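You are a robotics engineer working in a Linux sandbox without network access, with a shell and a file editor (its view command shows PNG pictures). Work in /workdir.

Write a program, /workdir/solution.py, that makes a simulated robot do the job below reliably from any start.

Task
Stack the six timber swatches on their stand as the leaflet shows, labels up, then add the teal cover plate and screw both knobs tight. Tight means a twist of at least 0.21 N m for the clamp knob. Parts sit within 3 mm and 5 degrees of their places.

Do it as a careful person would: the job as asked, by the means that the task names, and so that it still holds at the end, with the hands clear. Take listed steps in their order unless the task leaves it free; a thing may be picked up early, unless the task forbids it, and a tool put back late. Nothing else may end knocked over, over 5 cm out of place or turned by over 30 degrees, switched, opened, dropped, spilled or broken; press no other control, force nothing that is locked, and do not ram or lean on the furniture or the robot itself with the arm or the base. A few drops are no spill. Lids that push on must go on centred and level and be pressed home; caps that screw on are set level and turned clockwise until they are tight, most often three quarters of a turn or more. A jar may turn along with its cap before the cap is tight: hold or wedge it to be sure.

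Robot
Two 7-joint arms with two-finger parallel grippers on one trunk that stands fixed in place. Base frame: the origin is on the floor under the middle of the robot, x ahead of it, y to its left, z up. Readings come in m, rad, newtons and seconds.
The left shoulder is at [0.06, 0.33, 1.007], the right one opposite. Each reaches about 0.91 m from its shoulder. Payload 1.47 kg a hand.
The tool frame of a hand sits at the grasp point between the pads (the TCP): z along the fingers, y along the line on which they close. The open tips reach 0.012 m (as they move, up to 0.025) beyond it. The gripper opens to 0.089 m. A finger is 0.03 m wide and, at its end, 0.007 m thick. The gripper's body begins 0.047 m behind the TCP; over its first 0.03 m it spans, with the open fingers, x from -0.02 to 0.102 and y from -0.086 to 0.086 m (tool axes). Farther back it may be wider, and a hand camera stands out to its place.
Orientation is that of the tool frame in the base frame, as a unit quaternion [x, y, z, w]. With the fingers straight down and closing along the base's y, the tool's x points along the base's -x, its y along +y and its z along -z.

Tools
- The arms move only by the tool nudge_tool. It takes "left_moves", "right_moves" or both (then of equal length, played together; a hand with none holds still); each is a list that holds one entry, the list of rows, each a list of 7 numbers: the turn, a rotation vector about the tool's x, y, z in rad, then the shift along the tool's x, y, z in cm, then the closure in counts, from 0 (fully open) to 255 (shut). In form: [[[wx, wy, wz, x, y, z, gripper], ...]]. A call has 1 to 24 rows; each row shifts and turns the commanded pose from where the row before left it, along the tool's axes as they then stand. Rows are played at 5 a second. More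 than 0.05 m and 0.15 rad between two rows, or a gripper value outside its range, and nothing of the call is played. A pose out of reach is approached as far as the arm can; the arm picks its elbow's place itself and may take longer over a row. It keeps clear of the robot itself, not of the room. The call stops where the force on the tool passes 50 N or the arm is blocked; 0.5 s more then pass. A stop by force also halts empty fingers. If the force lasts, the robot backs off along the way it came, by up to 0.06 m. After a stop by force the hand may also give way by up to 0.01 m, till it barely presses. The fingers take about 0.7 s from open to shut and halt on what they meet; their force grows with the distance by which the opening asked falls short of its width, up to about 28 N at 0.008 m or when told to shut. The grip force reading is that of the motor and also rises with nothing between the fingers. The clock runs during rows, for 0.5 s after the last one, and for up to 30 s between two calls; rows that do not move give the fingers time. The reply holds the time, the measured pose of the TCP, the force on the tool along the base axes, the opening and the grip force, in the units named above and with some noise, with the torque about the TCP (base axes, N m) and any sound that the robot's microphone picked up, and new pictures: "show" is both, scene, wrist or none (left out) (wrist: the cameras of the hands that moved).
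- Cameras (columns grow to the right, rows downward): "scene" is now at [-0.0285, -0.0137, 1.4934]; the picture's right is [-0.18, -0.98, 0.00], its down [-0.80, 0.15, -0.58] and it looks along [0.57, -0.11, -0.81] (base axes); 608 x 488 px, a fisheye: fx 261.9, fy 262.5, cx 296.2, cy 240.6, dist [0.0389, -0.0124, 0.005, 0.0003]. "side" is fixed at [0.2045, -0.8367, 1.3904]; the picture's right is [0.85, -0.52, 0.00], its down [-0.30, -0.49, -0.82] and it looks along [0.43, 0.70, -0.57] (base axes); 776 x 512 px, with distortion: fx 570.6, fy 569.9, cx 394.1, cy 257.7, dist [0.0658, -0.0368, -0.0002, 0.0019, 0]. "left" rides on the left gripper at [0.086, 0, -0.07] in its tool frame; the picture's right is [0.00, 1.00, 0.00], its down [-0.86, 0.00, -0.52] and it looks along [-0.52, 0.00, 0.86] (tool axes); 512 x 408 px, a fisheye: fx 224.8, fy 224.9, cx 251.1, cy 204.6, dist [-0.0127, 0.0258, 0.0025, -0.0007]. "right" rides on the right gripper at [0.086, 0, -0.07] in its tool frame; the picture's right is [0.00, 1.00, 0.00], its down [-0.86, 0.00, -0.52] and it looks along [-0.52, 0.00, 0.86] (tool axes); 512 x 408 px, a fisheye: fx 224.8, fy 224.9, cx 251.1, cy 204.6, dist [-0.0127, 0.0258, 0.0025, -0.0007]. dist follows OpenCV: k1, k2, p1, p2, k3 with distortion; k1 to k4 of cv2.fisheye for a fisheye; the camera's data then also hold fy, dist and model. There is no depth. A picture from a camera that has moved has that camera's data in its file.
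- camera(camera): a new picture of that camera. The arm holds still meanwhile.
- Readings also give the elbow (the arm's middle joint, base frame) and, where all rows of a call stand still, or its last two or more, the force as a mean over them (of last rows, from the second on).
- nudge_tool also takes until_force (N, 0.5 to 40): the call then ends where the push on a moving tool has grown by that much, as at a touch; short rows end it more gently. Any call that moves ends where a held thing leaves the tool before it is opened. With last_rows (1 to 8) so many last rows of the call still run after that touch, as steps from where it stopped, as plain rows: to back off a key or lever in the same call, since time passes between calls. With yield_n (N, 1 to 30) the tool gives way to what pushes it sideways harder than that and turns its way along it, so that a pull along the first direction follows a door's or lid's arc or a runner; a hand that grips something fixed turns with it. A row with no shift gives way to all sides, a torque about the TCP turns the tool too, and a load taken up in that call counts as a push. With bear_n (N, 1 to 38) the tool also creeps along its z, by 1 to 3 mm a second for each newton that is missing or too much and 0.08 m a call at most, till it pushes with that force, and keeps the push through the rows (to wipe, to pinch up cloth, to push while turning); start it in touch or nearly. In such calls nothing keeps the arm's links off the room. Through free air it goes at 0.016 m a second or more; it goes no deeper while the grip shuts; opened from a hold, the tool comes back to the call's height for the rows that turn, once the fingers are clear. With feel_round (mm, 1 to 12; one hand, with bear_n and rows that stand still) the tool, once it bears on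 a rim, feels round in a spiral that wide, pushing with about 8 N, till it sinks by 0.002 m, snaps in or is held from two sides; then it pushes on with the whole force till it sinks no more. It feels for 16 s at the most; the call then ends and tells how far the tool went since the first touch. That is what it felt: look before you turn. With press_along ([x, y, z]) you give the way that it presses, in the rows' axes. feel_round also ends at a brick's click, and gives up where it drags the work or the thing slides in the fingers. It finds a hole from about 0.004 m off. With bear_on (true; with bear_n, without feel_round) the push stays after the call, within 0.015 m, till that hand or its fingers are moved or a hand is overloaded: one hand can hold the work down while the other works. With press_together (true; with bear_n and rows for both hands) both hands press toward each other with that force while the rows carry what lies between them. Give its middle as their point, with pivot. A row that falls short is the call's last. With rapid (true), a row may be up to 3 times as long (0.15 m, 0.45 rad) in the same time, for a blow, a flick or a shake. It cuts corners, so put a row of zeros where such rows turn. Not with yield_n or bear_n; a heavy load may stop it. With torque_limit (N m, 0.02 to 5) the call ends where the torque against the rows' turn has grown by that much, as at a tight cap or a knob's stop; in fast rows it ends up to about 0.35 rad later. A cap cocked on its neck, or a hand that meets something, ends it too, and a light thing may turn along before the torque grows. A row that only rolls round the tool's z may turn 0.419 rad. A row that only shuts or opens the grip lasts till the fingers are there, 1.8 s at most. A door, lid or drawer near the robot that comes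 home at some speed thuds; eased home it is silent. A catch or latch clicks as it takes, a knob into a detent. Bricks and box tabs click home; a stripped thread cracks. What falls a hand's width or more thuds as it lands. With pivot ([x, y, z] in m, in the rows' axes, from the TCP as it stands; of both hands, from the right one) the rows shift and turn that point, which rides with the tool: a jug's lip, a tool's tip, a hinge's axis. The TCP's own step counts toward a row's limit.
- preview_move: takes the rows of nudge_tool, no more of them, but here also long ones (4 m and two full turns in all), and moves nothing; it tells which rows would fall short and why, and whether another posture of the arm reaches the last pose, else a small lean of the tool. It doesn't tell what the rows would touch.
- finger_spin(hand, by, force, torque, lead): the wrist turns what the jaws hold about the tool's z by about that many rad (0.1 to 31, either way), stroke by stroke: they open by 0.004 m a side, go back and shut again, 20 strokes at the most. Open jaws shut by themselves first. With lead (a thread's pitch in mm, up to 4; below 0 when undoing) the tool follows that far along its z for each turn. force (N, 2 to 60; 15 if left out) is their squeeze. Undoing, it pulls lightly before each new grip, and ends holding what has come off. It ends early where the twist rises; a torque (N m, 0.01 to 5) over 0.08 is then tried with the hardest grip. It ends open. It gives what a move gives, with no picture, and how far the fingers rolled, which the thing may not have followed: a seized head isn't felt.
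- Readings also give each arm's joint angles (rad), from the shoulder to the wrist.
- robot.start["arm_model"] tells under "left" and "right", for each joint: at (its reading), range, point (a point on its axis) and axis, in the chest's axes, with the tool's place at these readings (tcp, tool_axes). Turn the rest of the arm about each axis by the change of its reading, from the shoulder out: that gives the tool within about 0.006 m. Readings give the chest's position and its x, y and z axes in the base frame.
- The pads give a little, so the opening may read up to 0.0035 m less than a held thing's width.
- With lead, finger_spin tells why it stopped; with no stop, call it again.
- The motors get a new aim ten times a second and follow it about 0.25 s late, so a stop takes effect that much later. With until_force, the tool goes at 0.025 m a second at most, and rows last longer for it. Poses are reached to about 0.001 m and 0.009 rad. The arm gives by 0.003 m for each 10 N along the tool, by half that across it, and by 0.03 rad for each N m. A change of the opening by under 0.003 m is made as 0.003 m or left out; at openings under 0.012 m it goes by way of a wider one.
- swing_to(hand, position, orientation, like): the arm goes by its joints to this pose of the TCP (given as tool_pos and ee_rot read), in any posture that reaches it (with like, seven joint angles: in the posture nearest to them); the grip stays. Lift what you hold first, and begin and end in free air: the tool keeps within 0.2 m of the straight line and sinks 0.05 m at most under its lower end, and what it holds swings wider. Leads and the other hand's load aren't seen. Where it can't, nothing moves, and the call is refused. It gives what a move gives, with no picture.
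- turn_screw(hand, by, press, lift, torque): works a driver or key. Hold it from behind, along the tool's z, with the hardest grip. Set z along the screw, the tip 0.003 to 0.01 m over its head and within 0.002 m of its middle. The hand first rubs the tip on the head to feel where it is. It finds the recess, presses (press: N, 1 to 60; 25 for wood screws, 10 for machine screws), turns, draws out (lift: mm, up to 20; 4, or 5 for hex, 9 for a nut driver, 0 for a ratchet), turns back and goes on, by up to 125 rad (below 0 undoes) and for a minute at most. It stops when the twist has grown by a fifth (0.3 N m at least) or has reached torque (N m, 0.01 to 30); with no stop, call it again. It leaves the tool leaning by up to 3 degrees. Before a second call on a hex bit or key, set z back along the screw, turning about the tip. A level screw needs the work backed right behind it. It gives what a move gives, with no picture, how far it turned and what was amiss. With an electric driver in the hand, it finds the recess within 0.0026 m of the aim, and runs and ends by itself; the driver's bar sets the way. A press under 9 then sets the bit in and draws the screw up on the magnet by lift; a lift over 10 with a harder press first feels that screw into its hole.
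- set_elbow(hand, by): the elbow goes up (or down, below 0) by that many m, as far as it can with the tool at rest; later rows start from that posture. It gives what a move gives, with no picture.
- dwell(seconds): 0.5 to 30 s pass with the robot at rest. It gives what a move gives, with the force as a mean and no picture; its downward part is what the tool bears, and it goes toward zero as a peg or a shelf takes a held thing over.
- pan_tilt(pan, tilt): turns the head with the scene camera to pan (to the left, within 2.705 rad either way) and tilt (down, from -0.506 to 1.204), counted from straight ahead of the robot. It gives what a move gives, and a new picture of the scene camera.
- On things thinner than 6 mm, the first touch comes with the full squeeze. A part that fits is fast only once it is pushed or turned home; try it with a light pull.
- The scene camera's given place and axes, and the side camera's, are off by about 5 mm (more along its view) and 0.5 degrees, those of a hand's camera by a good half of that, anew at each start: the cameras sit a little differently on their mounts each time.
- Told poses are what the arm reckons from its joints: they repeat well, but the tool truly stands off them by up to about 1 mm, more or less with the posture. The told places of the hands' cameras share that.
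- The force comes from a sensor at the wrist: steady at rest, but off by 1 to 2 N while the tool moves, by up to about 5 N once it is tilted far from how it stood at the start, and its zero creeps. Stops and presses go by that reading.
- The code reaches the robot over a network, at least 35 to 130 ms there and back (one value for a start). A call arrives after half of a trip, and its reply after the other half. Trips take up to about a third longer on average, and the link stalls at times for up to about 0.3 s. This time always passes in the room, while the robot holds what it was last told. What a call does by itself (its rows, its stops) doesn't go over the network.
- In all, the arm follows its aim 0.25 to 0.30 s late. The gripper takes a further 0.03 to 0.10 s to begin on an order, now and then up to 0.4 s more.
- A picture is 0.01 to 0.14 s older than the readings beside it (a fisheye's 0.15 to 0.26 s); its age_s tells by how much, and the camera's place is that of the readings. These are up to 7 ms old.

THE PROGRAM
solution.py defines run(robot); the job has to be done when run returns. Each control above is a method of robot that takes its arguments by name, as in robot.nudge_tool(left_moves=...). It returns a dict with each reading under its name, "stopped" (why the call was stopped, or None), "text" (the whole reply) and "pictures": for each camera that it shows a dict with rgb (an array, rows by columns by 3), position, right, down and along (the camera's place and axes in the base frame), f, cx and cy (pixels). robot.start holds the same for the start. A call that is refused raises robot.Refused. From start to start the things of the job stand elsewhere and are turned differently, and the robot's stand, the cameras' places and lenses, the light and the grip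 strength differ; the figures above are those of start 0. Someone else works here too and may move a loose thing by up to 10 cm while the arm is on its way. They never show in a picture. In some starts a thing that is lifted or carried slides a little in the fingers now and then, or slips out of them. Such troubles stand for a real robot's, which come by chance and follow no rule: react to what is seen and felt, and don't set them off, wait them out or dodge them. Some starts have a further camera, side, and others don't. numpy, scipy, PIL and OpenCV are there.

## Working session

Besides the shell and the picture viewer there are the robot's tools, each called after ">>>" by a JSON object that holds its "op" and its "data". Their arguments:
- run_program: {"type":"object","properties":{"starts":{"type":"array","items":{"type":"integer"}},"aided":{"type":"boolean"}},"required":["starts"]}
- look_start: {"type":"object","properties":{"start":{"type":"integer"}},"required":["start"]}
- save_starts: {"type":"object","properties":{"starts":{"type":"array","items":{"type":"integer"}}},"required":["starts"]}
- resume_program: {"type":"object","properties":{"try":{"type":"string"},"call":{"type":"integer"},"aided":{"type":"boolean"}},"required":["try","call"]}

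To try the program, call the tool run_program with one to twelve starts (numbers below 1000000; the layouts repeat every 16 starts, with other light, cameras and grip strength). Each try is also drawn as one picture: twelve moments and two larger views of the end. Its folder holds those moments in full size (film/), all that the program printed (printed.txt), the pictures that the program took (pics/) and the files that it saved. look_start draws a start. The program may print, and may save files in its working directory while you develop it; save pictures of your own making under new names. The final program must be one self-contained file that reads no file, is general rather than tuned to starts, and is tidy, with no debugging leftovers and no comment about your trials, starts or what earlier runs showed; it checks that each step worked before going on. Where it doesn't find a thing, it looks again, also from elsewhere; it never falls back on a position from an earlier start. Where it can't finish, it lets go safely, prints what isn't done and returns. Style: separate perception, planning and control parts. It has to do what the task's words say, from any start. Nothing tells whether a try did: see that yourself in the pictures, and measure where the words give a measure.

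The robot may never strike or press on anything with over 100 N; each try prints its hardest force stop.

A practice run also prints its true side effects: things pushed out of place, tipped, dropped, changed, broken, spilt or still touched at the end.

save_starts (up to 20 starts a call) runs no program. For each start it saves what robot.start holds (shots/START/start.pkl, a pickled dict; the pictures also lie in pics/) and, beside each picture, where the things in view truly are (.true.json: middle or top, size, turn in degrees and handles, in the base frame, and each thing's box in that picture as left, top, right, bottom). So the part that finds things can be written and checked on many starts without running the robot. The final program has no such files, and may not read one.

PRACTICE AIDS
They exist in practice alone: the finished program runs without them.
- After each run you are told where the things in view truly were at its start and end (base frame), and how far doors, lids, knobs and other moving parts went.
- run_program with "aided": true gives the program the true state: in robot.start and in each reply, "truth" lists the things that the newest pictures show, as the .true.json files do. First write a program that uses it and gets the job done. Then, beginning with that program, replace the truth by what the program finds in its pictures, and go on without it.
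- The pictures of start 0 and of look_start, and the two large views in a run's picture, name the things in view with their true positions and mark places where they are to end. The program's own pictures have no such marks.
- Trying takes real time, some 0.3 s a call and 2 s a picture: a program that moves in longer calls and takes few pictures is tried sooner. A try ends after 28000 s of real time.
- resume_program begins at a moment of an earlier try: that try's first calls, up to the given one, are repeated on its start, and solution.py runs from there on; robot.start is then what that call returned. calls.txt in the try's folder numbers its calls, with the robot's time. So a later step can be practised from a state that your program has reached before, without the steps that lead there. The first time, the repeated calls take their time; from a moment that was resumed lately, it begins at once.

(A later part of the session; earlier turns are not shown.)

```bash
cd /workdir/dev; cat p2_calib.py p2b_colour.py p3_find.py
```

```text
def calibrate(views, poses, bench, bench_spread):
    """Adjusts a hand camera's mount, the bench height and the parts' places until all views agree.

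    Updates the views' mount and `poses` in place and returns the bench height.
    """
    mount, names, seed = views[0].mount, list(poses), bench
    jitter = np.zeros((len(views), 3))     # each told hand position is a little off
    spread = np.concatenate([[0.003] * 3, [0.006] * 3, [bench_spread], [0.01, 0.01, 0.1] * len(names),
                             np.full(jitter.size, 0.0003)])

    def unpack(step):
        moves, wobble = np.split(step[7:], [3 * len(names)])
        placed = {name: level((*poses[name][:2, 3] + (dx, dy), bench + step[6] + SHAPES[name].height), yaw_of(poses[name]) + turn)
                  for name, (dx, dy, turn) in zip(names, moves.reshape(-1, 3))}
        return mount + step[:6], placed, jitter + wobble.reshape(-1, 3)

    def residuals(step):
        new_mount, placed, wobble = unpack(step)
        cameras = [shifted(view.told @ rigid(new_mount[:3], new_mount[3:]), w) for view, w in zip(views, wobble)]
        return np.concatenate([edges.misses(placed[name], cameras[i]) for i, name, edges in matches])

    for search in ({0: 0.009, 1: 0.009, 5: 0.04}, {0: 0.003, 1: 0.003, 5: 0.02}):
        matches = []
        for i, view in enumerate(views):
            for name in names:
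                fit = fit_shape(SHAPES[name], poses[name], [view], LYING * (1, 1, 8, 1, 1, 1), search)
                if fit.count() >= 30 and fit.support() > 0.7:
                    edges = visible_edges(SHAPES[name], fit.pose, view)
                    edges.measure(fit.pose, 1.5)
                    matches.append((i, name, edges))
        if not matches:
            break
        weights = np.concatenate([edges.weight for _, _, edges in matches]) / 4
        for _ in range(2):
            offset = np.concatenate([mount, [bench - seed], np.zeros(3 * len(names)), jitter.ravel()])
            step = robust_step(residuals, len(spread), weights, spread, offset)
            mount[:], placed, jitter = unpack(step)
            poses.update(placed)
            bench += step[6]
    calibrate.dbg = jitter, residuals(0 * step), matches #dbg
    return bench


# ---- Finding parts by their colours ----

def materials(colours, seen):
    """How much colours look like each material. They are taken relative to the pale blue bench top,
    which cancels the colour cast."""
    red, green, blue = np.moveaxis(np.log(colours + 6), -1, 0)
    blueness, greenness = blue - red, green - (red + blue) / 2
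    bright = seen & (blue > np.percentile(blue[seen], 50))
    top = bright & (blueness >= np.percentile(blueness[bright], 60))
    blueness, greenness, lightness = (x - np.median(x[top]) for x in (blueness, greenness, green))
    teal = ramp(greenness, 0.025, 0.06) * ramp(blueness, -0.3, -0.2)
    wood = ramp(blueness, -0.3, -0.42)
    grey = ramp(blueness, -0.08, -0.14) * (1 - wood) * (1 - teal) * ramp(lightness, 0.1, 0.0)
    black = ramp(lightness, -0.95, -1.15) * (1 - wood)
    return {"bench": ramp(blueness, -0.14, -0.08) * (1 - teal) * ramp(lightness, -1.2, -0.8), "swatch": wood,
            "cover": teal, "stand": grey, "knob": np.maximum(grey * ramp(lightness, -0.1, -0.3), black), "black": black}


class BenchPlan:
    """Views merged into a plan from above that tells for each cell how much it looks like each material."""
    CELL = 0.003

    def __init__(self, views, height):
        self.cells = np.stack(np.meshgrid(np.arange(0.38, 0.98, self.CELL), np.arange(-0.85, 0.65, self.CELL), [height],
                                          indexing="ij"), -1)[:, :, 0]
        looks, weights = [], []
        for view in views:
            seen = view.sees(self.cells)
            looks.append(materials(sample(cv2.GaussianBlur(view.rgb, (0, 0), 0.8), view.project(self.cells)), seen))
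            weights.append(seen * unit(view.camera[:3, 3] - self.cells)[..., 2] ** 6)
        self.share = {material: (sum(w * look[material] for w, look in zip(weights, looks)) / (sum(weights) + 1e-6))
                      .astype(np.float32) for material in looks[0]}

    def bench_outline(self):
        """Corners of the bench top, anticlockwise."""
        mask = cv2.morphologyEx((self.share["bench"] > 0.6).astype(np.uint8), cv2.MORPH_OPEN, np.ones((5, 5), np.uint8))
        _, labels, stats, _ = cv2.connectedComponentsWithStats(mask)
        top = self.cells[labels == 1 + stats[1:, cv2.CC_STAT_AREA].argmax()]
        return cv2.convexHull(top[:, :2].astype(np.float32))[:, 0].astype(float)

    def candidates(self, shape, outline, taken, count):
        """Likely poses of a shape on the bench top, best first, away from the parts in `taken`."""
        material = self.share[shape.kind].copy()
        for other, pose in taken:
            local = np.abs(apply(inverse(pose), self.cells))
            material[(local[..., 0] < other.length / 2 + 0.003) & (local[..., 1] < other.width / 2 + 0.003)] = 0
        reach = int(np.hypot(shape.length, shape.width) / 2 / self.CELL) + 5
        offsets = np.moveaxis(np.mgrid[-reach:reach + 1, -reach:reach + 1], 0, -1) * self.CELL
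        yaws = np.arange(0, min(shape.symmetry, np.pi), np.radians(15 if shape.kind == "knob" else 5))
        responses = []
        for yaw in yaws:
            beyond = np.abs(offsets @ level((0, 0, 0), yaw)[:2, :2]) - (shape.length / 2, shape.width / 2)
            inside, rim = beyond.max(-1) < 0, (beyond.max(-1) > 0.003) & (beyond.max(-1) < 0.012)
            ends = rim & (beyond[..., 1] < 0)
            kernel = inside / inside.sum() - 0.5 * rim / rim.sum() - 0.3 * ends / ends.sum()
            responses.append(cv2.filter2D(material, -1, kernel, borderType=cv2.BORDER_CONSTANT))
        best, best_yaw = np.max(responses, 0) * on_worktop(outline, self.cells), yaws[np.argmax(responses, 0)]
        for _ in range(count):
            cell = np.unravel_index(best.argmax(), best.shape)
            if best[cell] < 0.25:
                return
            yield self.cells[cell][:2], best_yaw[cell]
            best[np.linalg.norm(self.cells - self.cells[cell], axis=-1) < 0.03] = 0


def on_worktop(outline, points):
    """Which points are over the part of the bench that the hands can get at."""
    return (depth_inside(outline, points) > 0) & (points[..., 0] < FARTHEST)


# ---- Finding a fallen part in any pose ----

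def prism_surface(outline, top, bottom, spacing):
    """Points on a prism, and their normals scaled by the area that each stands for."""
    rim, tangents, _ = trace(outline, spacing)
    girth = np.linalg.norm(outline - np.roll(outline, 1, 0), axis=1).sum()
    reach = int(outline.max() / spacing)
    cells = np.mgrid[-reach:reach + 1, -reach:reach + 1, 0:1].reshape(3, -1).T * spacing
    cells = cells[depth_inside(outline, cells) > spacing / 3]
    face = np.vstack([cells, rim])
    areas = np.repeat([spacing ** 2, girth / len(rim) * spacing / 2], [len(cells), len(rim)])[:, None]
    flank = np.cross(tangents, UP) * girth / len(rim) * (top - bottom) / 2
    return (np.vstack([face + top * UP, face + bottom * UP, rim + top * UP, rim + bottom * UP]),
            np.vstack([areas * UP, -areas * UP, flank, flank]))


def surface(shape):
    """A part's surface as points, scaled normals and whether each point is of brass."""
    if shape.kind != "knob":
        points, normals = prism_surface(shape.outline, 0.0, -shape.height, 0.0125)
        return points, normals, np.zeros(len(points), bool)
    body = prism_surface(0.91 * shape.outline, -0.001, shape.undercut - shape.height + 0.001, 0.0045)    # blur thins dark things
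    boss = prism_surface(polygon(BOSS_RADIUS - 0.001, 10), shape.undercut - shape.height, 0.001 - shape.height, 0.0045)
    boss[1][:, 2] -= 0.7 * np.linalg.norm(boss[1][:, :2], axis=1)     # the body hides the boss from above
    points, normals = (np.vstack(pair) for pair in zip(body, boss))
    brass, radius = np.arange(len(points)) >= len(body[0]), np.linalg.norm(points[:, :2], axis=1)
    shown = np.where(brass, normals[:, 2] < 0, (normals[:, 2] >= 0) | (radius > BOSS_RADIUS)) & (radius > 0.003)
    return points[shown], normals[shown], brass[shown]


class Silhouettes:
    """For each pixel of some views: does it speak for a part being there (1), against it (-1), or neither?

    `explained` gives, for each material, the boxes of the known things that have its colour.
    """

    def __init__(self, shape, views, bench, outline, explained):
        self.shape, self.views, self.bench, self.outline = shape, views, bench, outline
        self.points, self.normals, self.brass = surface(shape)
        self.evidence = [self.read(view, explained) for view in views]

    def read(self, view, explained):
        """Evidence for the part's own colour and for brass, which has the colour of wood."""
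        ground = view.on_plane(self.bench)
        seen = view.sees(ground)
        share = materials(cv2.GaussianBlur(view.rgb, (0, 0), 0.6), seen)
        counts = {kind: (depth_inside(self.outline, ground) > 0) & ~view.hidden(ground, explained[kind])
                  for kind in (self.shape.kind, "swatch")}
        if self.shape.kind == "knob":      # on the grey plate, only black counts
            counts["knob"] &= (share["black"] > 0.5) | ~view.hidden(ground, explained["stand"])
        layers = [np.minimum(2 * share[kind] - 1, counts[kind]) * seen for kind in (self.shape.kind, "swatch")]
        return np.stack(layers, -1).astype(np.float32)

    def votes(self, poses):
        """The evidence at each point of the part in each view, and the share of the pictures that it stands for."""
        points, normals = carried(poses, self.points), self.normals @ np.swapaxes(poses[:, :3, :3], 1, 2)
        votes, weights = [], []
        for view, evidence in zip(self.views, self.evidence):
            sight = view.camera[:3, 3] - points
            values = sample(evidence, view.project(points))
            votes.append(np.where(self.brass, values[..., 1], values[..., 0]))
            weights.append(np.maximum((sight * normals).sum(-1), 0) / np.linalg.norm(sight, axis=-1) ** 3)
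        return np.hstack(votes), np.hstack(weights)

    def agree_with(self, pose):
        votes, weights = self.votes(pose[None])
        in_favour, against = (np.average(np.maximum(sign * votes, 0), weights=weights) for sign in (1, -1))
        note("agree", in_favour, against) #dbg
        return in_favour > 0.3 and against < 0.3

    def likely_places(self, count):
        """The places over the bench where the views agree best on the part's colour."""
        step = self.shape.width / 5
        places = np.mgrid[0.4:FARTHEST:step, -0.75:0.55:step, self.bench + 0.007:self.bench + 0.11:step]
        places = np.moveaxis(places, 0, -1).reshape(-1, places.shape[-1], 3)
        places = places[on_worktop(self.outline, places[:, 0])]
        colour = sum(sample(cv2.GaussianBlur(evidence.max(-1) if self.brass.any() else evidence[..., 0], (0, 0), 3),
                            view.project(places)) for view, evidence in zip(self.views, self.evidence))
        return places.reshape(-1, 3)[np.argsort(-colour.ravel())[:count]]

    def search(self):
        """The pose with most evidence, bred from random ones. A knob always rests on one of its faces."""
        shape, random, count = self.shape, np.random.default_rng(0), 1200
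        square = rigid(turn=Rotation.create_group("O").as_rotvec())
        poses = rigid(random.choice(self.likely_places(120), 3 * count), random.uniform(0, 2 * np.pi, (3 * count, 1)) * UP)
        poses, centring = poses @ random.choice(square, 3 * count), rigid(-shape.middle)
        for scale in np.geomspace(1, 0.04, 30):
            gaps = carried(poses @ centring, shape.rims)[..., 2].min(1) - self.bench
            poses[:, 2, 3] -= np.where(gaps < 0.005, gaps, 0)
            votes, weights = self.votes(poses @ centring)
            best = poses[np.argsort(-(votes * weights).sum(1))[:count // 12]]
            parents = random.choice(best, count)
            shifts, turns = random.normal(size=(2, count, 3)) * scale * shape.width / 5
            turns /= np.array([shape.width, shape.length, shape.length]) / 2
            children = parents @ rigid(shifts, turns[:, :1] * parents[:, 2, :3] if shape.kind == "knob" else turns)
            children[::6] = children[::6] @ random.choice(square, count // 6)
            poses = np.vstack([best, children])
        return best[0] @ centring


def fit_fallen(shape, guess, views, solids):
    """Fits the edges of a board that may lie either way round and either way up."""
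    ways = [np.zeros(3), np.pi * UP, (np.pi, 0, 0), (0, np.pi, 0)]
    guesses = [guess @ rigid(shape.middle, turn) @ rigid(-shape.middle) for turn in ways]
    if shape.kind == "cover":
        guesses = [min(guesses, key=tilt_of)]
    fits = []
    for pose in guesses:
        for search in ({2: 0.005, 3: 0.15, 4: 0.05}, {0: 0.004, 1: 0.003, 2: 0.003}):
            fit = fit_shape(shape, pose, views, FALLEN, search, solids)
            pose = fit.pose
        fits.append(fit)
    return max(fits, key=lambda fit: sum(fit.matched.values()) - 0.5 * fit.count())


def shows_label(shape, pose, view):
    """Whether a swatch is white on its label and brown before and beside it; this pins down its length."""
    def blueness(xs, ys):
        points = apply(pose, [[[x, y, 0.0] for y in ys] for x in xs])
        colour = sample(view.rgb, view.project(points)).mean(1) + 6
        return np.log(colour[:, 2] / colour[:, 0])[view.sees(points).all(1)]

    start, across = shape.mark[0, 0], (-0.016, -0.012, -0.008, 0.008, 0.012, 0.016)
    wood = blueness(np.arange(start - 0.006, -shape.length / 2 + 0.006, -0.004), across)
    label, rim = (blueness(start + np.array([0.004, 0.0065, 0.009]), ys) for ys in (across, (-0.022, 0.022)))
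    if len(wood) < 6 or not len(label) or not len(rim):
        return False
    brown = np.median(wood)
    step = label.mean() - brown
    shows_label.dbg = step, (wood.max() - brown) / step, (rim.mean() - brown) / step #dbg
    return step > 0.15 and max(wood.max(), rim.mean()) - brown < 0.65 * step


def is_convincing(shape, fit, view):
    """Whether a fit shows this very part: its outline, its holes or studs and, on a swatch, its length."""
    if fit.count() < 20 or fit.support() < 0.65:
        return False
    if shape.kind == "stand":
        return fit.count("stud", "mark") >= 8 and fit.support("stud", "mark") > 0.55
    if shape.kind == "knob":
        return fit.count("side") >= 8 and fit.support("side") > 0.7
    if fit.count("hole") < 24 or fit.support("hole") < 0.68:
        return False
    return shape.kind == "cover" or (fit.count("mark") >= 5 and fit.support("mark") > 0.6
                                     and shows_label(shape, fit.pose, view))


# ---- The scene ----

class Scene:
    """What is known of the bench: the poses of the stand and the loose parts, and what is on the studs."""

    def __init__(self):
        self.bench = BENCH_HEIGHT
        self.outline = None
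        self.poses = {}
        self.stacked = []
        self.last_seen = {}            # of the parts that have gone missing

    def missing(self):
        return [name for name in SHAPES if name not in self.poses and name not in self.stacked]

    def next_part(self):
        return next((name for name in LAYERS + KNOBS if name not in self.stacked), None)

    def lose(self, name, pose=None):
        self.last_seen[name] = self.poses.pop(name, pose)

    def lying(self, name, pose):
        """The pose flat on the bench that is nearest to the given one."""
        return level((*pose[:2, 3], self.bench + SHAPES[name].height), yaw_of(pose))

    def solids(self, but=(), stand=None):
        """Boxes of everything that lies about or is stacked."""
        poses, stand = dict(self.poses), self.poses.get("stand") if stand is None else stand
        if stand is not None:
            poses.update({name: stand @ seat(name) for name in self.stacked})
        return [solid(SHAPES[name], pose) for name, pose in poses.items() if name not in but]

    def studs(self):
        """A box round both studs, if it is known where they are."""
        low, high = np.array([STUD_X[0] - 0.005, -0.005, 0]), np.array([STUD_X[1] + 0.005, 0.005, STUD_HEIGHT])
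        return [(self.poses["stand"], low, high)] if "stand" in self.poses else []

    def silhouettes(self, name, views):
        """What the views say of a part, once all else that is known is taken into account."""
        explained = {kind: self.solids([name, *(other for other in SHAPES if SHAPES[other].kind != kind)])
                     for kind in ("stand", "swatch", "cover", "knob")}
        explained["knob"] += self.studs()
        if "stand" in self.poses:
            mark = np.pad(SHAPES["stand"].mark, ((0, 0), (0, 1)))
            explained["cover"].append((self.poses["stand"], mark.min(0) - 0.002, mark.max(0) + 0.002))
        return Silhouettes(SHAPES[name], views, self.bench, self.outline, explained)

    def refit(self, name, view, guess, reach=0.008, hidden=()):
        """Fits a part that lies on the bench."""
        solids = [*self.solids((name,), guess if name == "stand" else None), *hidden]
        search = {0: reach, 1: reach, 5: 0.4 if name in KNOBS else 0.06}
        return fit_shape(SHAPES[name], self.lying(name, guess), [view], LYING * (1, 1, 2, 1, 1, 1), search, solids)

    def fit_stacked(self, name, view, stand, hidden=()):
        """Fits a part on the studs, which leave it free only in height and, if it is a knob, in its turn."""
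        search = {2: 0.008, 5: 0.4} if name in KNOBS else {0: 0.002, 1: 0.002}
        spread = np.array([0.0007, 0.0007, 0.004, 0.003, 0.003, 0.5 if name in KNOBS else 0.02])
        return fit_shape(SHAPES[name], stand @ seat(name), [view], spread, search, [*self.solids((name,), stand), *hidden])

    def shows_seated(self, name, view, stand, hidden=(), play=0.004):
        """Whether the view shows a layer within `play` of its place on a stand at this pose."""
        fit = self.fit_stacked(name, view, stand, hidden)
        off = inverse(stand @ seat(name)) @ fit.pose
        if play < 0.004 or hidden: note("seat?", name, diff(stand @ seat(name), fit.pose), show(fit)) #dbg
        return fit.count("side") >= 8 and fit.support("side", "label end", "hole end", "mark") > 0.7 and \
            np.abs(off[:3, 3]).max() < play and tilt_of(off) < 0.04

    def shows(self, name, fit, view):
        """Whether a fit shows this very part; a stack hides what tells the stand's ends apart, and does so itself."""
        layers = [layer for layer in self.stacked if layer in LAYERS]
        if name == "stand" and layers:
            return fit.count() >= 40 and fit.support() > 0.7 and self.shows_seated(layers[-1], view, fit.pose)
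        return is_convincing(SHAPES[name], fit, view)

    def confirm(self, name, view):
        """Measures a part anew; false where the view does not show it near its known place."""
        fit = self.refit(name, view, self.poses[name])
        if not self.shows(name, fit, view):
            note("unconfirmed", name, show(fit)) #dbg
            return False
        note("confirm", name, diff(self.poses[name], fit.pose), show(fit), truth_diff(name, fit.pose)) #dbg
        self.poses[name] = fit.pose
        return True

    def stand_has_moved(self, view, hidden):
        """Whether a view from beside the stand fails to show it, or the top of its stack, in the known place."""
        stand, layers = self.poses["stand"], [layer for layer in self.stacked if layer in LAYERS]
        if layers:
            return not self.shows_seated(layers[-1], view, stand, hidden)
        fit = self.refit("stand", view, stand, 0.004, hidden)
        note("staging", diff(stand, fit.pose), show(fit)) #dbg
        return fit.support() < 0.65 or distance(stand, fit.pose) > 0.003

    def forget_moved(self, view):
        """Drops the parts whose known places the view shows well, but without them."""
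        for name, pose in list(self.poses.items()):
            if np.linalg.norm(view.camera[:3, 3] - pose[:3, 3]) < 0.35:
                fit = self.refit(name, view, pose, 0.004)
                if fit.count() >= (24 if name in KNOBS else 50) and fit.support() < 0.5:
                    note("forget", name, show(fit)) #dbg
                    self.lose(name)

    def find_missing(self, views, but=None):
        """Searches the views for the parts whose places are not known, and enters those that are found."""
        plan = BenchPlan(views, self.bench + 0.011)
        if self.outline is None:
            self.outline = plan.bench_outline()
        for name in (name for name in self.missing() if name != but):
            shape = SHAPES[name]
            taken = [(SHAPES[other], pose) for other, pose in self.poses.items()]
            fits = [self.convincing_fit(name, views, level((*place, self.bench + shape.height), yaw + end))
                    for place, yaw in plan.candidates(shape, self.outline, taken, 4)
                    for end in ((0, np.pi) if shape.symmetry > np.pi else (0,))]
            if any(fits):
                self.poses[name] = max(filter(None, fits), key=Fit.support).pose
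                note("found", name, self.poses[name][:3, 3], truth_diff(name, self.poses[name])) #dbg

    def convincing_fit(self, name, views, guess):
        """The fit from the nearest view that gives a convincing one."""
        for view in sorted(views, key=lambda v: np.linalg.norm(v.camera[:3, 3] - guess[:3, 3]))[:2]:
            fit = self.refit(name, view, guess, 0.015)
            if self.shows(name, fit, view):
                return fit
        return None
```

```bash
cd /workdir/dev; cat p4_plan.py p5_control.py
```

```text
# ======================================================================================
# Planning
# ======================================================================================

SHOULDERS = {"left": np.array([0.06, 0.33, 1.007]), "right": np.array([0.06, -0.33, 1.007])}
ARM_LENGTH, WRIST_OFFSET, HAND_LENGTH = 0.649, 0.076, 0.247
SPARE_REACH = 0.012            # stretch that every planned pose leaves to the arm
MAX_ROLL = 2.5                 # of the hand, either way from pointing its camera away from the shoulder
LEANS = np.radians([0, 12, 24, 36])
FINGER_HALF_WIDTH = 0.015
FINGER_LIFT = 0.0010           # of the shut fingertips over the foot of what they hold
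JAW_PLAY = 0.014               # how much wider than a part the jaws open around it
HOVER = 0.08                   # height over a grip from which the hand looks at the part


def spare_reach(side, tools):
    """How much stretch the arm has left at tool poses of shape (..., 4, 4)."""
    wrist = tools[..., :3, 3] - HAND_LENGTH * tools[..., :3, 2] - SHOULDERS[side]
    along = (wrist * tools[..., :3, 2]).sum(-1)
    across = np.sqrt((wrist ** 2).sum(-1) - along ** 2)
    return ARM_LENGTH - np.hypot(along, across - WRIST_OFFSET)


def heading(side, tools):
    """Direction from the shoulder to the tool."""
    return np.arctan2(tools[..., 1, 3] - SHOULDERS[side][1], tools[..., 0, 3] - SHOULDERS[side][0])


def roll(side, tools):
    """The hand's turn from pointing its camera away from the shoulder; the last joint follows it."""
    return wrap(np.arctan2(tools[..., 0, 1], -tools[..., 1, 1]) - heading(side, tools))


def reachable(side, tools):
    """Whether the arm reaches these poses and the hovering places above them."""
    spare = np.minimum(spare_reach(side, tools), spare_reach(side, shifted(tools, HOVER * UP)))
    return (spare > SPARE_REACH) & (np.abs(roll(side, tools)) < MAX_ROLL)


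def path(side, start, end, step, start_roll=None):
    """Evenly spaced tool poses on the straight way to `end`; the hand never rolls across its joint's stop."""
    start_roll = roll(side, start) if start_roll is None else start_roll
    swing = heading(side, end) + roll(side, end) - heading(side, start) - start_roll
    rest = turn_between(level((0, 0, 0), swing) @ start, end)
    shift = end[:3, 3] - start[:3, 3]
    count = max(1, int(np.ceil(max(np.linalg.norm(shift) / step, (abs(swing) + np.linalg.norm(rest)) / 0.14))))
    turned = shifted(start, -start[:3, 3])
    return np.array([level(start[:3, 3] + share * shift, share * swing) @ turned @ rigid(turn=share * rest)
                     for share in np.arange(1, count + 1) / count])


def looks_at(pose):
    """Hands and tool poses from which a place on the bench is seen closely from three sides."""
    place = np.array([*pose[:2, 3], BENCH_HEIGHT + 0.16])
    side = "right" if place[1] < 0.08 else "left"
    looks = []
    for turn in (0.0, 1.3, -1.3):
        yaw = heading(side, pose) + turn
        tool = hand_pose(place - level((0, 0, 0), yaw)[:3, 0] * 0.03, yaw)
        while spare_reach(side, tool) < SPARE_REACH:
            tool = shifted(tool, 0.01 * unit((SHOULDERS[side] - place) * (1, 1, 0)))
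        looks.append((side, tool))
    return looks


# ---- Room for the hand ----

def hand_points(gap):
    """Points on the outside of the fingers and of the gripper's body, in the tool frame."""
    tip = tip_reach(gap)
    fingers = [(x, side * (gap / 2 + y), tip - back) for x in (-FINGER_HALF_WIDTH, 0, FINGER_HALF_WIDTH) for side in (-1, 1)
               for y, back in ((0, 0), (0.007, 0), (0.012, 0.02), (0.03, 0.045))]
    body = [(x, y, z) for z, rear in ((-0.047, -0.02), (-0.077, -0.045))
            for x in np.linspace(rear, 0.102, 6) for y in np.linspace(-1, 1, 7) * (gap / 2 + 0.045)]
    return np.array(fingers + body)


def clearance(points, solids):
    """The least distance from each set of points, of shape (..., points, 3), to any of the boxes."""
    least = np.full(points.shape[:-2], 1.0)
    for pose, low, high in solids:
        local = apply(inverse(pose), points)
        least = np.minimum(least, np.linalg.norm(local - np.clip(local, low, high), axis=-1).min(-1))
    return least


def stand_solids(stand):
    """The stand with all the room that its finished stack takes."""
    return [solid(SHAPES["stand"], stand), *(solid(SHAPES[name], stand @ seat(name)) for name in LAYERS + KNOBS)]


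def obstacles(scene, but=()):
    """Everything on the bench, the studs included."""
    return scene.solids(but) + scene.studs()


def crossing_height(side, start, end, points, bench, solids):
    """The lowest TCP height at which the hand and its load, given as points, pass well over everything."""
    way = carried(np.concatenate([[start], path(side, start, end, 0.02)]), points)
    over_tcp = way - np.linspace(start[2, 3], end[2, 3], len(way))[:, None, None] * UP
    lowest = bench + 0.03 - over_tcp[..., 2].min()
    for height in lowest + np.arange(0, 0.14, 0.01):
        if clearance(over_tcp + height * UP, solids).min() > 0.014:
            break
    return height


# ---- Grips, given as tool poses in the part's frame ----

def grip_at(shape, x, yaw, lean):
    """A grip across a part, with the lowest corner of the fingertips just above its foot."""
    tips = (x, 0, FINGER_LIFT + FINGER_HALF_WIDTH * np.sin(lean) - shape.height)
    return hand_pose(tips, yaw, lean) @ rigid((0, 0, -tip_reach(shape.width)))


def turns(shape):
    """The turns that leave a part looking the same."""
    return np.arange(0, 2 * np.pi - 0.01, shape.symmetry)


def stacking_grips(name):
    """Upright grips with which a part goes down the studs; the gripper's body must pass them."""
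    shape = SHAPES[name]
    studs_stand_out = STUD_HEIGHT - seat(name)[2, 3] > 0.055
    x = max(0.0, shape.holes[-1] + 0.037) if studs_stand_out else 0.0
    return [level((0, 0, 0), turn) @ grip_at(shape, x, 0, 0) for turn in turns(shape)]


def moving_grips(name):
    """All grips that serve to move a part over the bench, the surest first."""
    shape = SHAPES[name]
    offsets = [x for x in (0, -0.025, 0.025, -0.05, 0.05, -0.075, 0.075) if abs(x) < max(shape.length / 2 - 0.02, 0.001)]
    yaws = np.arange(0, 2 * np.pi - 0.01, min(shape.symmetry, np.pi))
    options = sorted(((x, lean) for x in offsets for lean in LEANS), key=lambda o: abs(o[0]) + 0.08 * o[1])
    return [grip_at(shape, x, yaw, lean) for x, lean in options for yaw in yaws]


def grip_room(side, name, tools, solids):
    """Free room around the open hand at each grip pose; nothing where the arm does not reach."""
    points = hand_points(SHAPES[name].width + JAW_PLAY)
    return reachable(side, tools) * clearance(carried(tools, points), solids)


def plan_stacking_grip(scene, name):
    """The grip with which the right hand can take a part straight to the studs, if there is one."""
    grips = np.array(stacking_grips(name))
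    tools = scene.poses[name] @ grips
    room = grip_room("right", name, tools, obstacles(scene, but=(name,)))
    merit = np.minimum(room, 0.01) - 0.001 * np.abs(roll("right", tools))
    return grips[np.argmax(merit + (room > 0.002))] if room.max() > 0.002 else None


class FreeSpots:
    """The places on the bench where a part can lie, clear of the given stand poses, for the right hand to take upright."""

    def __init__(self, scene, name, pose, stands):
        shape, self.name = SHAPES[name], name
        self.others = obstacles(scene, but=(name,))
        reserved = self.others + [box for stand in stands for box in stand_solids(stand)]
        swings = np.radians(np.arange(-180, 180, 15)) if name in LAYERS else np.zeros(1)
        grid = np.array([rigid((x, y, 0)) for x in np.arange(0.42, 0.8, 0.0125) for y in np.arange(-0.6, 0.35, 0.0125)])
        spots = (grid[:, None] @ np.array([level((0, 0, scene.bench + shape.height), yaw_of(pose) + s) for s in swings]))
        spots, swings = spots.reshape(-1, 4, 4), np.tile(swings, len(grid))
        final = spots[:, None] @ np.array(stacking_grips(name))
        keep = spare_reach("right", shifted(final[:, 0], HOVER * UP)) > SPARE_REACH + 0.008
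        keep &= depth_inside(scene.outline, carried(spots, np.pad(shape.outline, ((0, 0), (0, 1))))).min(-1) > 0.012
        spots, swings, final = spots[keep], swings[keep], final[keep]
        room = clearance(carried(spots, shape.rims), reserved)
        self.spots, swings, final, room = (values[room > 0.004] for values in (spots, swings, final, room))
        self.room = np.minimum(room, grip_room("right", name, final, reserved).max(-1))
        self.effort = np.linalg.norm(self.spots[:, :2, 3] - pose[:2, 3], axis=1) + 0.04 * np.abs(swings)
        if name != scene.next_part():      # a part that has to wait keeps off the ground that both hands reach
            self.effort += 0.6 * ramp(self.spots[:, 1, 3], -0.12, -0.02)

    def best(self, side, grip, least_room):
        """The roomiest of the near spots that a hand with this grip can serve, or None."""
        usable = np.minimum(self.room, grip_room(side, self.name, self.spots @ grip, self.others))
        merit = np.minimum(usable, 0.018) - 0.03 * self.effort + (usable > least_room)
        return self.spots[merit.argmax()] if len(usable) and usable.max() > least_room else None


def plan_move(scene, name, stands):
    """How to bring a part to a free spot: (hand, grip, spot), or None."""
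    pose = scene.poses[name]
    free = FreeSpots(scene, name, pose, stands)
    for least_room in (0.005, 0.001):
        for grip in moving_grips(name):
            for side in ("right", "left"):
                if grip_room(side, name, pose @ grip, free.others) > least_room:
                    spot = free.best(side, grip, least_room + 0.003)
                    if spot is not None:
                        return side, grip, spot
    return None


# ---- Moving the stand ----

def building_reach(stand):
    """Spare reach of the upright right hand at the worst of the places where it builds the stack."""
    tools = [stand @ hand_pose((x, 0, STUD_HEIGHT + 0.045), 0) for x in (STUD_X[0], 0.01)]
    return spare_reach("right", np.array(tools)).min()


def dragged(stand, direction, length, swivel):
    """The stand's poses, a centimetre apart, while it is drawn by its inner stud.

    The stud is off the middle, so the stand trails round it; `swivel` is 1 if the jaws let it turn freely.
    """
    poses, gyration = [stand], 0.07
    for _ in range(round(length / 0.01)):
        stud = apply(poses[-1], (STUD_X[1], 0, 0))
        lever = stud - poses[-1][:3, 3]
        turn = swivel * np.cross(lever, 0.01 * direction)[2] / (gyration ** 2 + lever @ lever)
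        poses.append(level(stud + 0.01 * direction, yaw_of(poses[-1]) + turn) @ rigid((-STUD_X[1], 0, 0)))
    return poses


def in_the_way(scene, stands):
    """The loose parts that the stand would touch at any of these poses, or hem in at the last ones."""
    plates = [solid(SHAPES["stand"], stand) for stand in stands]
    neighbours = stand_solids(stands[-1]) + stand_solids(stands[-2])

    def hemmed_in(name, pose):
        tools = pose @ np.array([grip for grip in moving_grips(name) if tilt_of(grip) > np.pi - 0.3])
        return clearance(carried(tools, hand_points(SHAPES[name].width + JAW_PLAY)), neighbours).max() < 0.004

    return [name for name, pose in scene.poses.items() if name != "stand" and
            (clearance(apply(pose, SHAPES[name].rims), plates) < 0.005 or hemmed_in(name, pose))]


def plan_drag(scene):
    """The shift of the inner stud that brings the stand within reach, and the poses that it may pass through."""
    stand, plans = scene.poses["stand"], []
    for bearing in np.radians(np.arange(150, 241, 10)):
        direction = np.array([np.cos(bearing), np.sin(bearing), 0.0])
        reaches = [building_reach(pose) for pose in dragged(stand, direction, 0.25, 0.6)]
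        if max(reaches) > SPARE_REACH + 0.012:
            length = 0.01 * np.argmax(np.array(reaches) > SPARE_REACH + 0.012)
            ways = [dragged(stand, direction, length, swivel)[1:] for swivel in (0.3, 0.9)]
            swept = [pose for pair in zip(*ways) for pose in pair]
            hindrance = sum(0.03 if name in KNOBS or name == "cover" else 0.08 for name in in_the_way(scene, swept))
            plans.append((length + hindrance, length * direction, swept))
    return min(plans, key=lambda plan: plan[0])[1:]


def stud_grip(scene):
    """The tool pose that holds the inner stud from the robot's side, above anything that is stacked."""
    stand = scene.poses["stand"]
    stack = seat(scene.stacked[-1])[2, 3] if scene.stacked else 0.0
    place = apply(stand, (STUD_X[1], 0, max(STUD_HEIGHT - 0.022, stack + 0.034)))
    return hand_pose(place, wrap(yaw_of(stand) + np.pi / 2, np.pi), np.radians(30))


def plan_return(stand, home):
    """A leaning grip across the stack (in the stand's frame) and the pose nearest to home that it can bring it to."""
    grip = hand_pose((0.018, 0, 0.029), np.pi, np.radians(30)) @ rigid((0, 0, -tip_reach(0.05)))
    turn = wrap(yaw_of(home) - yaw_of(stand))
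    for share in np.linspace(1, 0, 21):
        goal = level(stand[:3, 3] + share * (home[:3, 3] - stand[:3, 3]), yaw_of(stand) + turn)
        if spare_reach("right", goal @ grip) > SPARE_REACH / 2:
            break
    return grip, goal


# ======================================================================================
# Control
# ======================================================================================

class Arm:
    """One arm with its gripper and hand camera."""

    def __init__(self, robot, side):
        self.robot, self.side = robot, side
        self.reading = robot.start
        self.aim = self.pose           # the commanded pose, from which rows count
        self.opening = FULL_GAP        # as asked for
        self.mount = np.zeros(6)

    def read(self, key):
        return self.reading[f"{self.side}_{key}"]

    @property
    def pose(self):
        return rigid(self.read("tool_pos"), Rotation.from_quat(self.read("ee_rot")).as_rotvec())

    @property
    def gap(self):
        return self.read("finger_gap")

    def play(self, poses, **options):
        """Plays one row to each pose; false if the call was stopped."""
        closure = 255 * (1 - self.opening / FULL_GAP)
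        for first in range(0, len(poses), 24):
            chain = [self.aim, *poses[first:first + 24]]
            rows = [[*turn_between(a, b).tolist(), *(100 * (inverse(a) @ b)[:3, 3]).tolist(), closure]
                    for a, b in zip(chain, chain[1:])]
            self.reading = self.robot.nudge_tool(**{f"{self.side}_moves": [rows]}, **options)
            if self.reading["stopped"]:
                self.aim = self.pose
                return False
            self.aim = chain[-1]
        return True

    def move(self, target, step=0.035, rest=0, **options):
        """Goes straight to a pose, `step` metres a row, and stays for `rest` rows; false if it was stopped."""
        joint = self.read("joint angles")[6] * (1 if self.side == "left" else -1)
        poses = path(self.side, self.aim, target, step, joint + wrap(roll(self.side, self.aim) - joint))
        done = self.play([*poses, *[target] * rest], **options)
        trace_move(self, target, options) #dbg
        return done

    def rise(self, height, **options):
        return self.move(shifted(self.aim, height * UP), **options)

    def settle(self, target, point=(0, 0, 0), tolerance=0.0004):
        """Goes to a pose and corrects what a point that rides with the tool misses it by, sideways."""
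        for _ in range(4):
            if not self.move(target, step=0.004, rest=3):
                return
            miss = apply(self.pose, point) - apply(target, point)
            if np.linalg.norm(turn_between(self.pose, target)) > 0.012:
                self.aim = self.pose
            elif np.linalg.norm(miss[:2]) > tolerance or abs(miss[2]) > 2 * tolerance:
                self.aim = shifted(self.aim, 0.7 * miss)
            else:
                return

    def jaws(self, opening):
        self.opening = min(opening, FULL_GAP)
        self.play([self.aim])

    def spin(self, turn, torque):
        """Screws what lies between the fingers down by an angle; false if it ended early."""
        self.reading = self.robot.finger_spin(hand=self.side, by=turn, force=30, torque=torque,
                                              lead=float(np.sign(turn)) * 1000 * THREAD_PITCH)
        self.aim, self.opening = self.pose, self.gap
        note("spin", self.reading["stopped"], self.reading.get("fingers rolled"), self.pose[:3, 3], tilt_of(self.pose)) #dbg
        return not self.reading["stopped"]

    def twist(self, turn):
        """Rolls the hand clockwise, as seen from above, and returns the torque against that."""
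        self.play([self.aim @ rigid(turn=(0, 0, turn))] * 3)
        return self.read("ft_torque")[2]

    def look(self):
        """A picture taken at rest."""
        self.play([self.aim] * 2, show="wrist")
        view = View(self.reading["pictures"][self.side], self.pose, self.gap, self.mount)
        keep_view(self, view) #dbg
        return view
```

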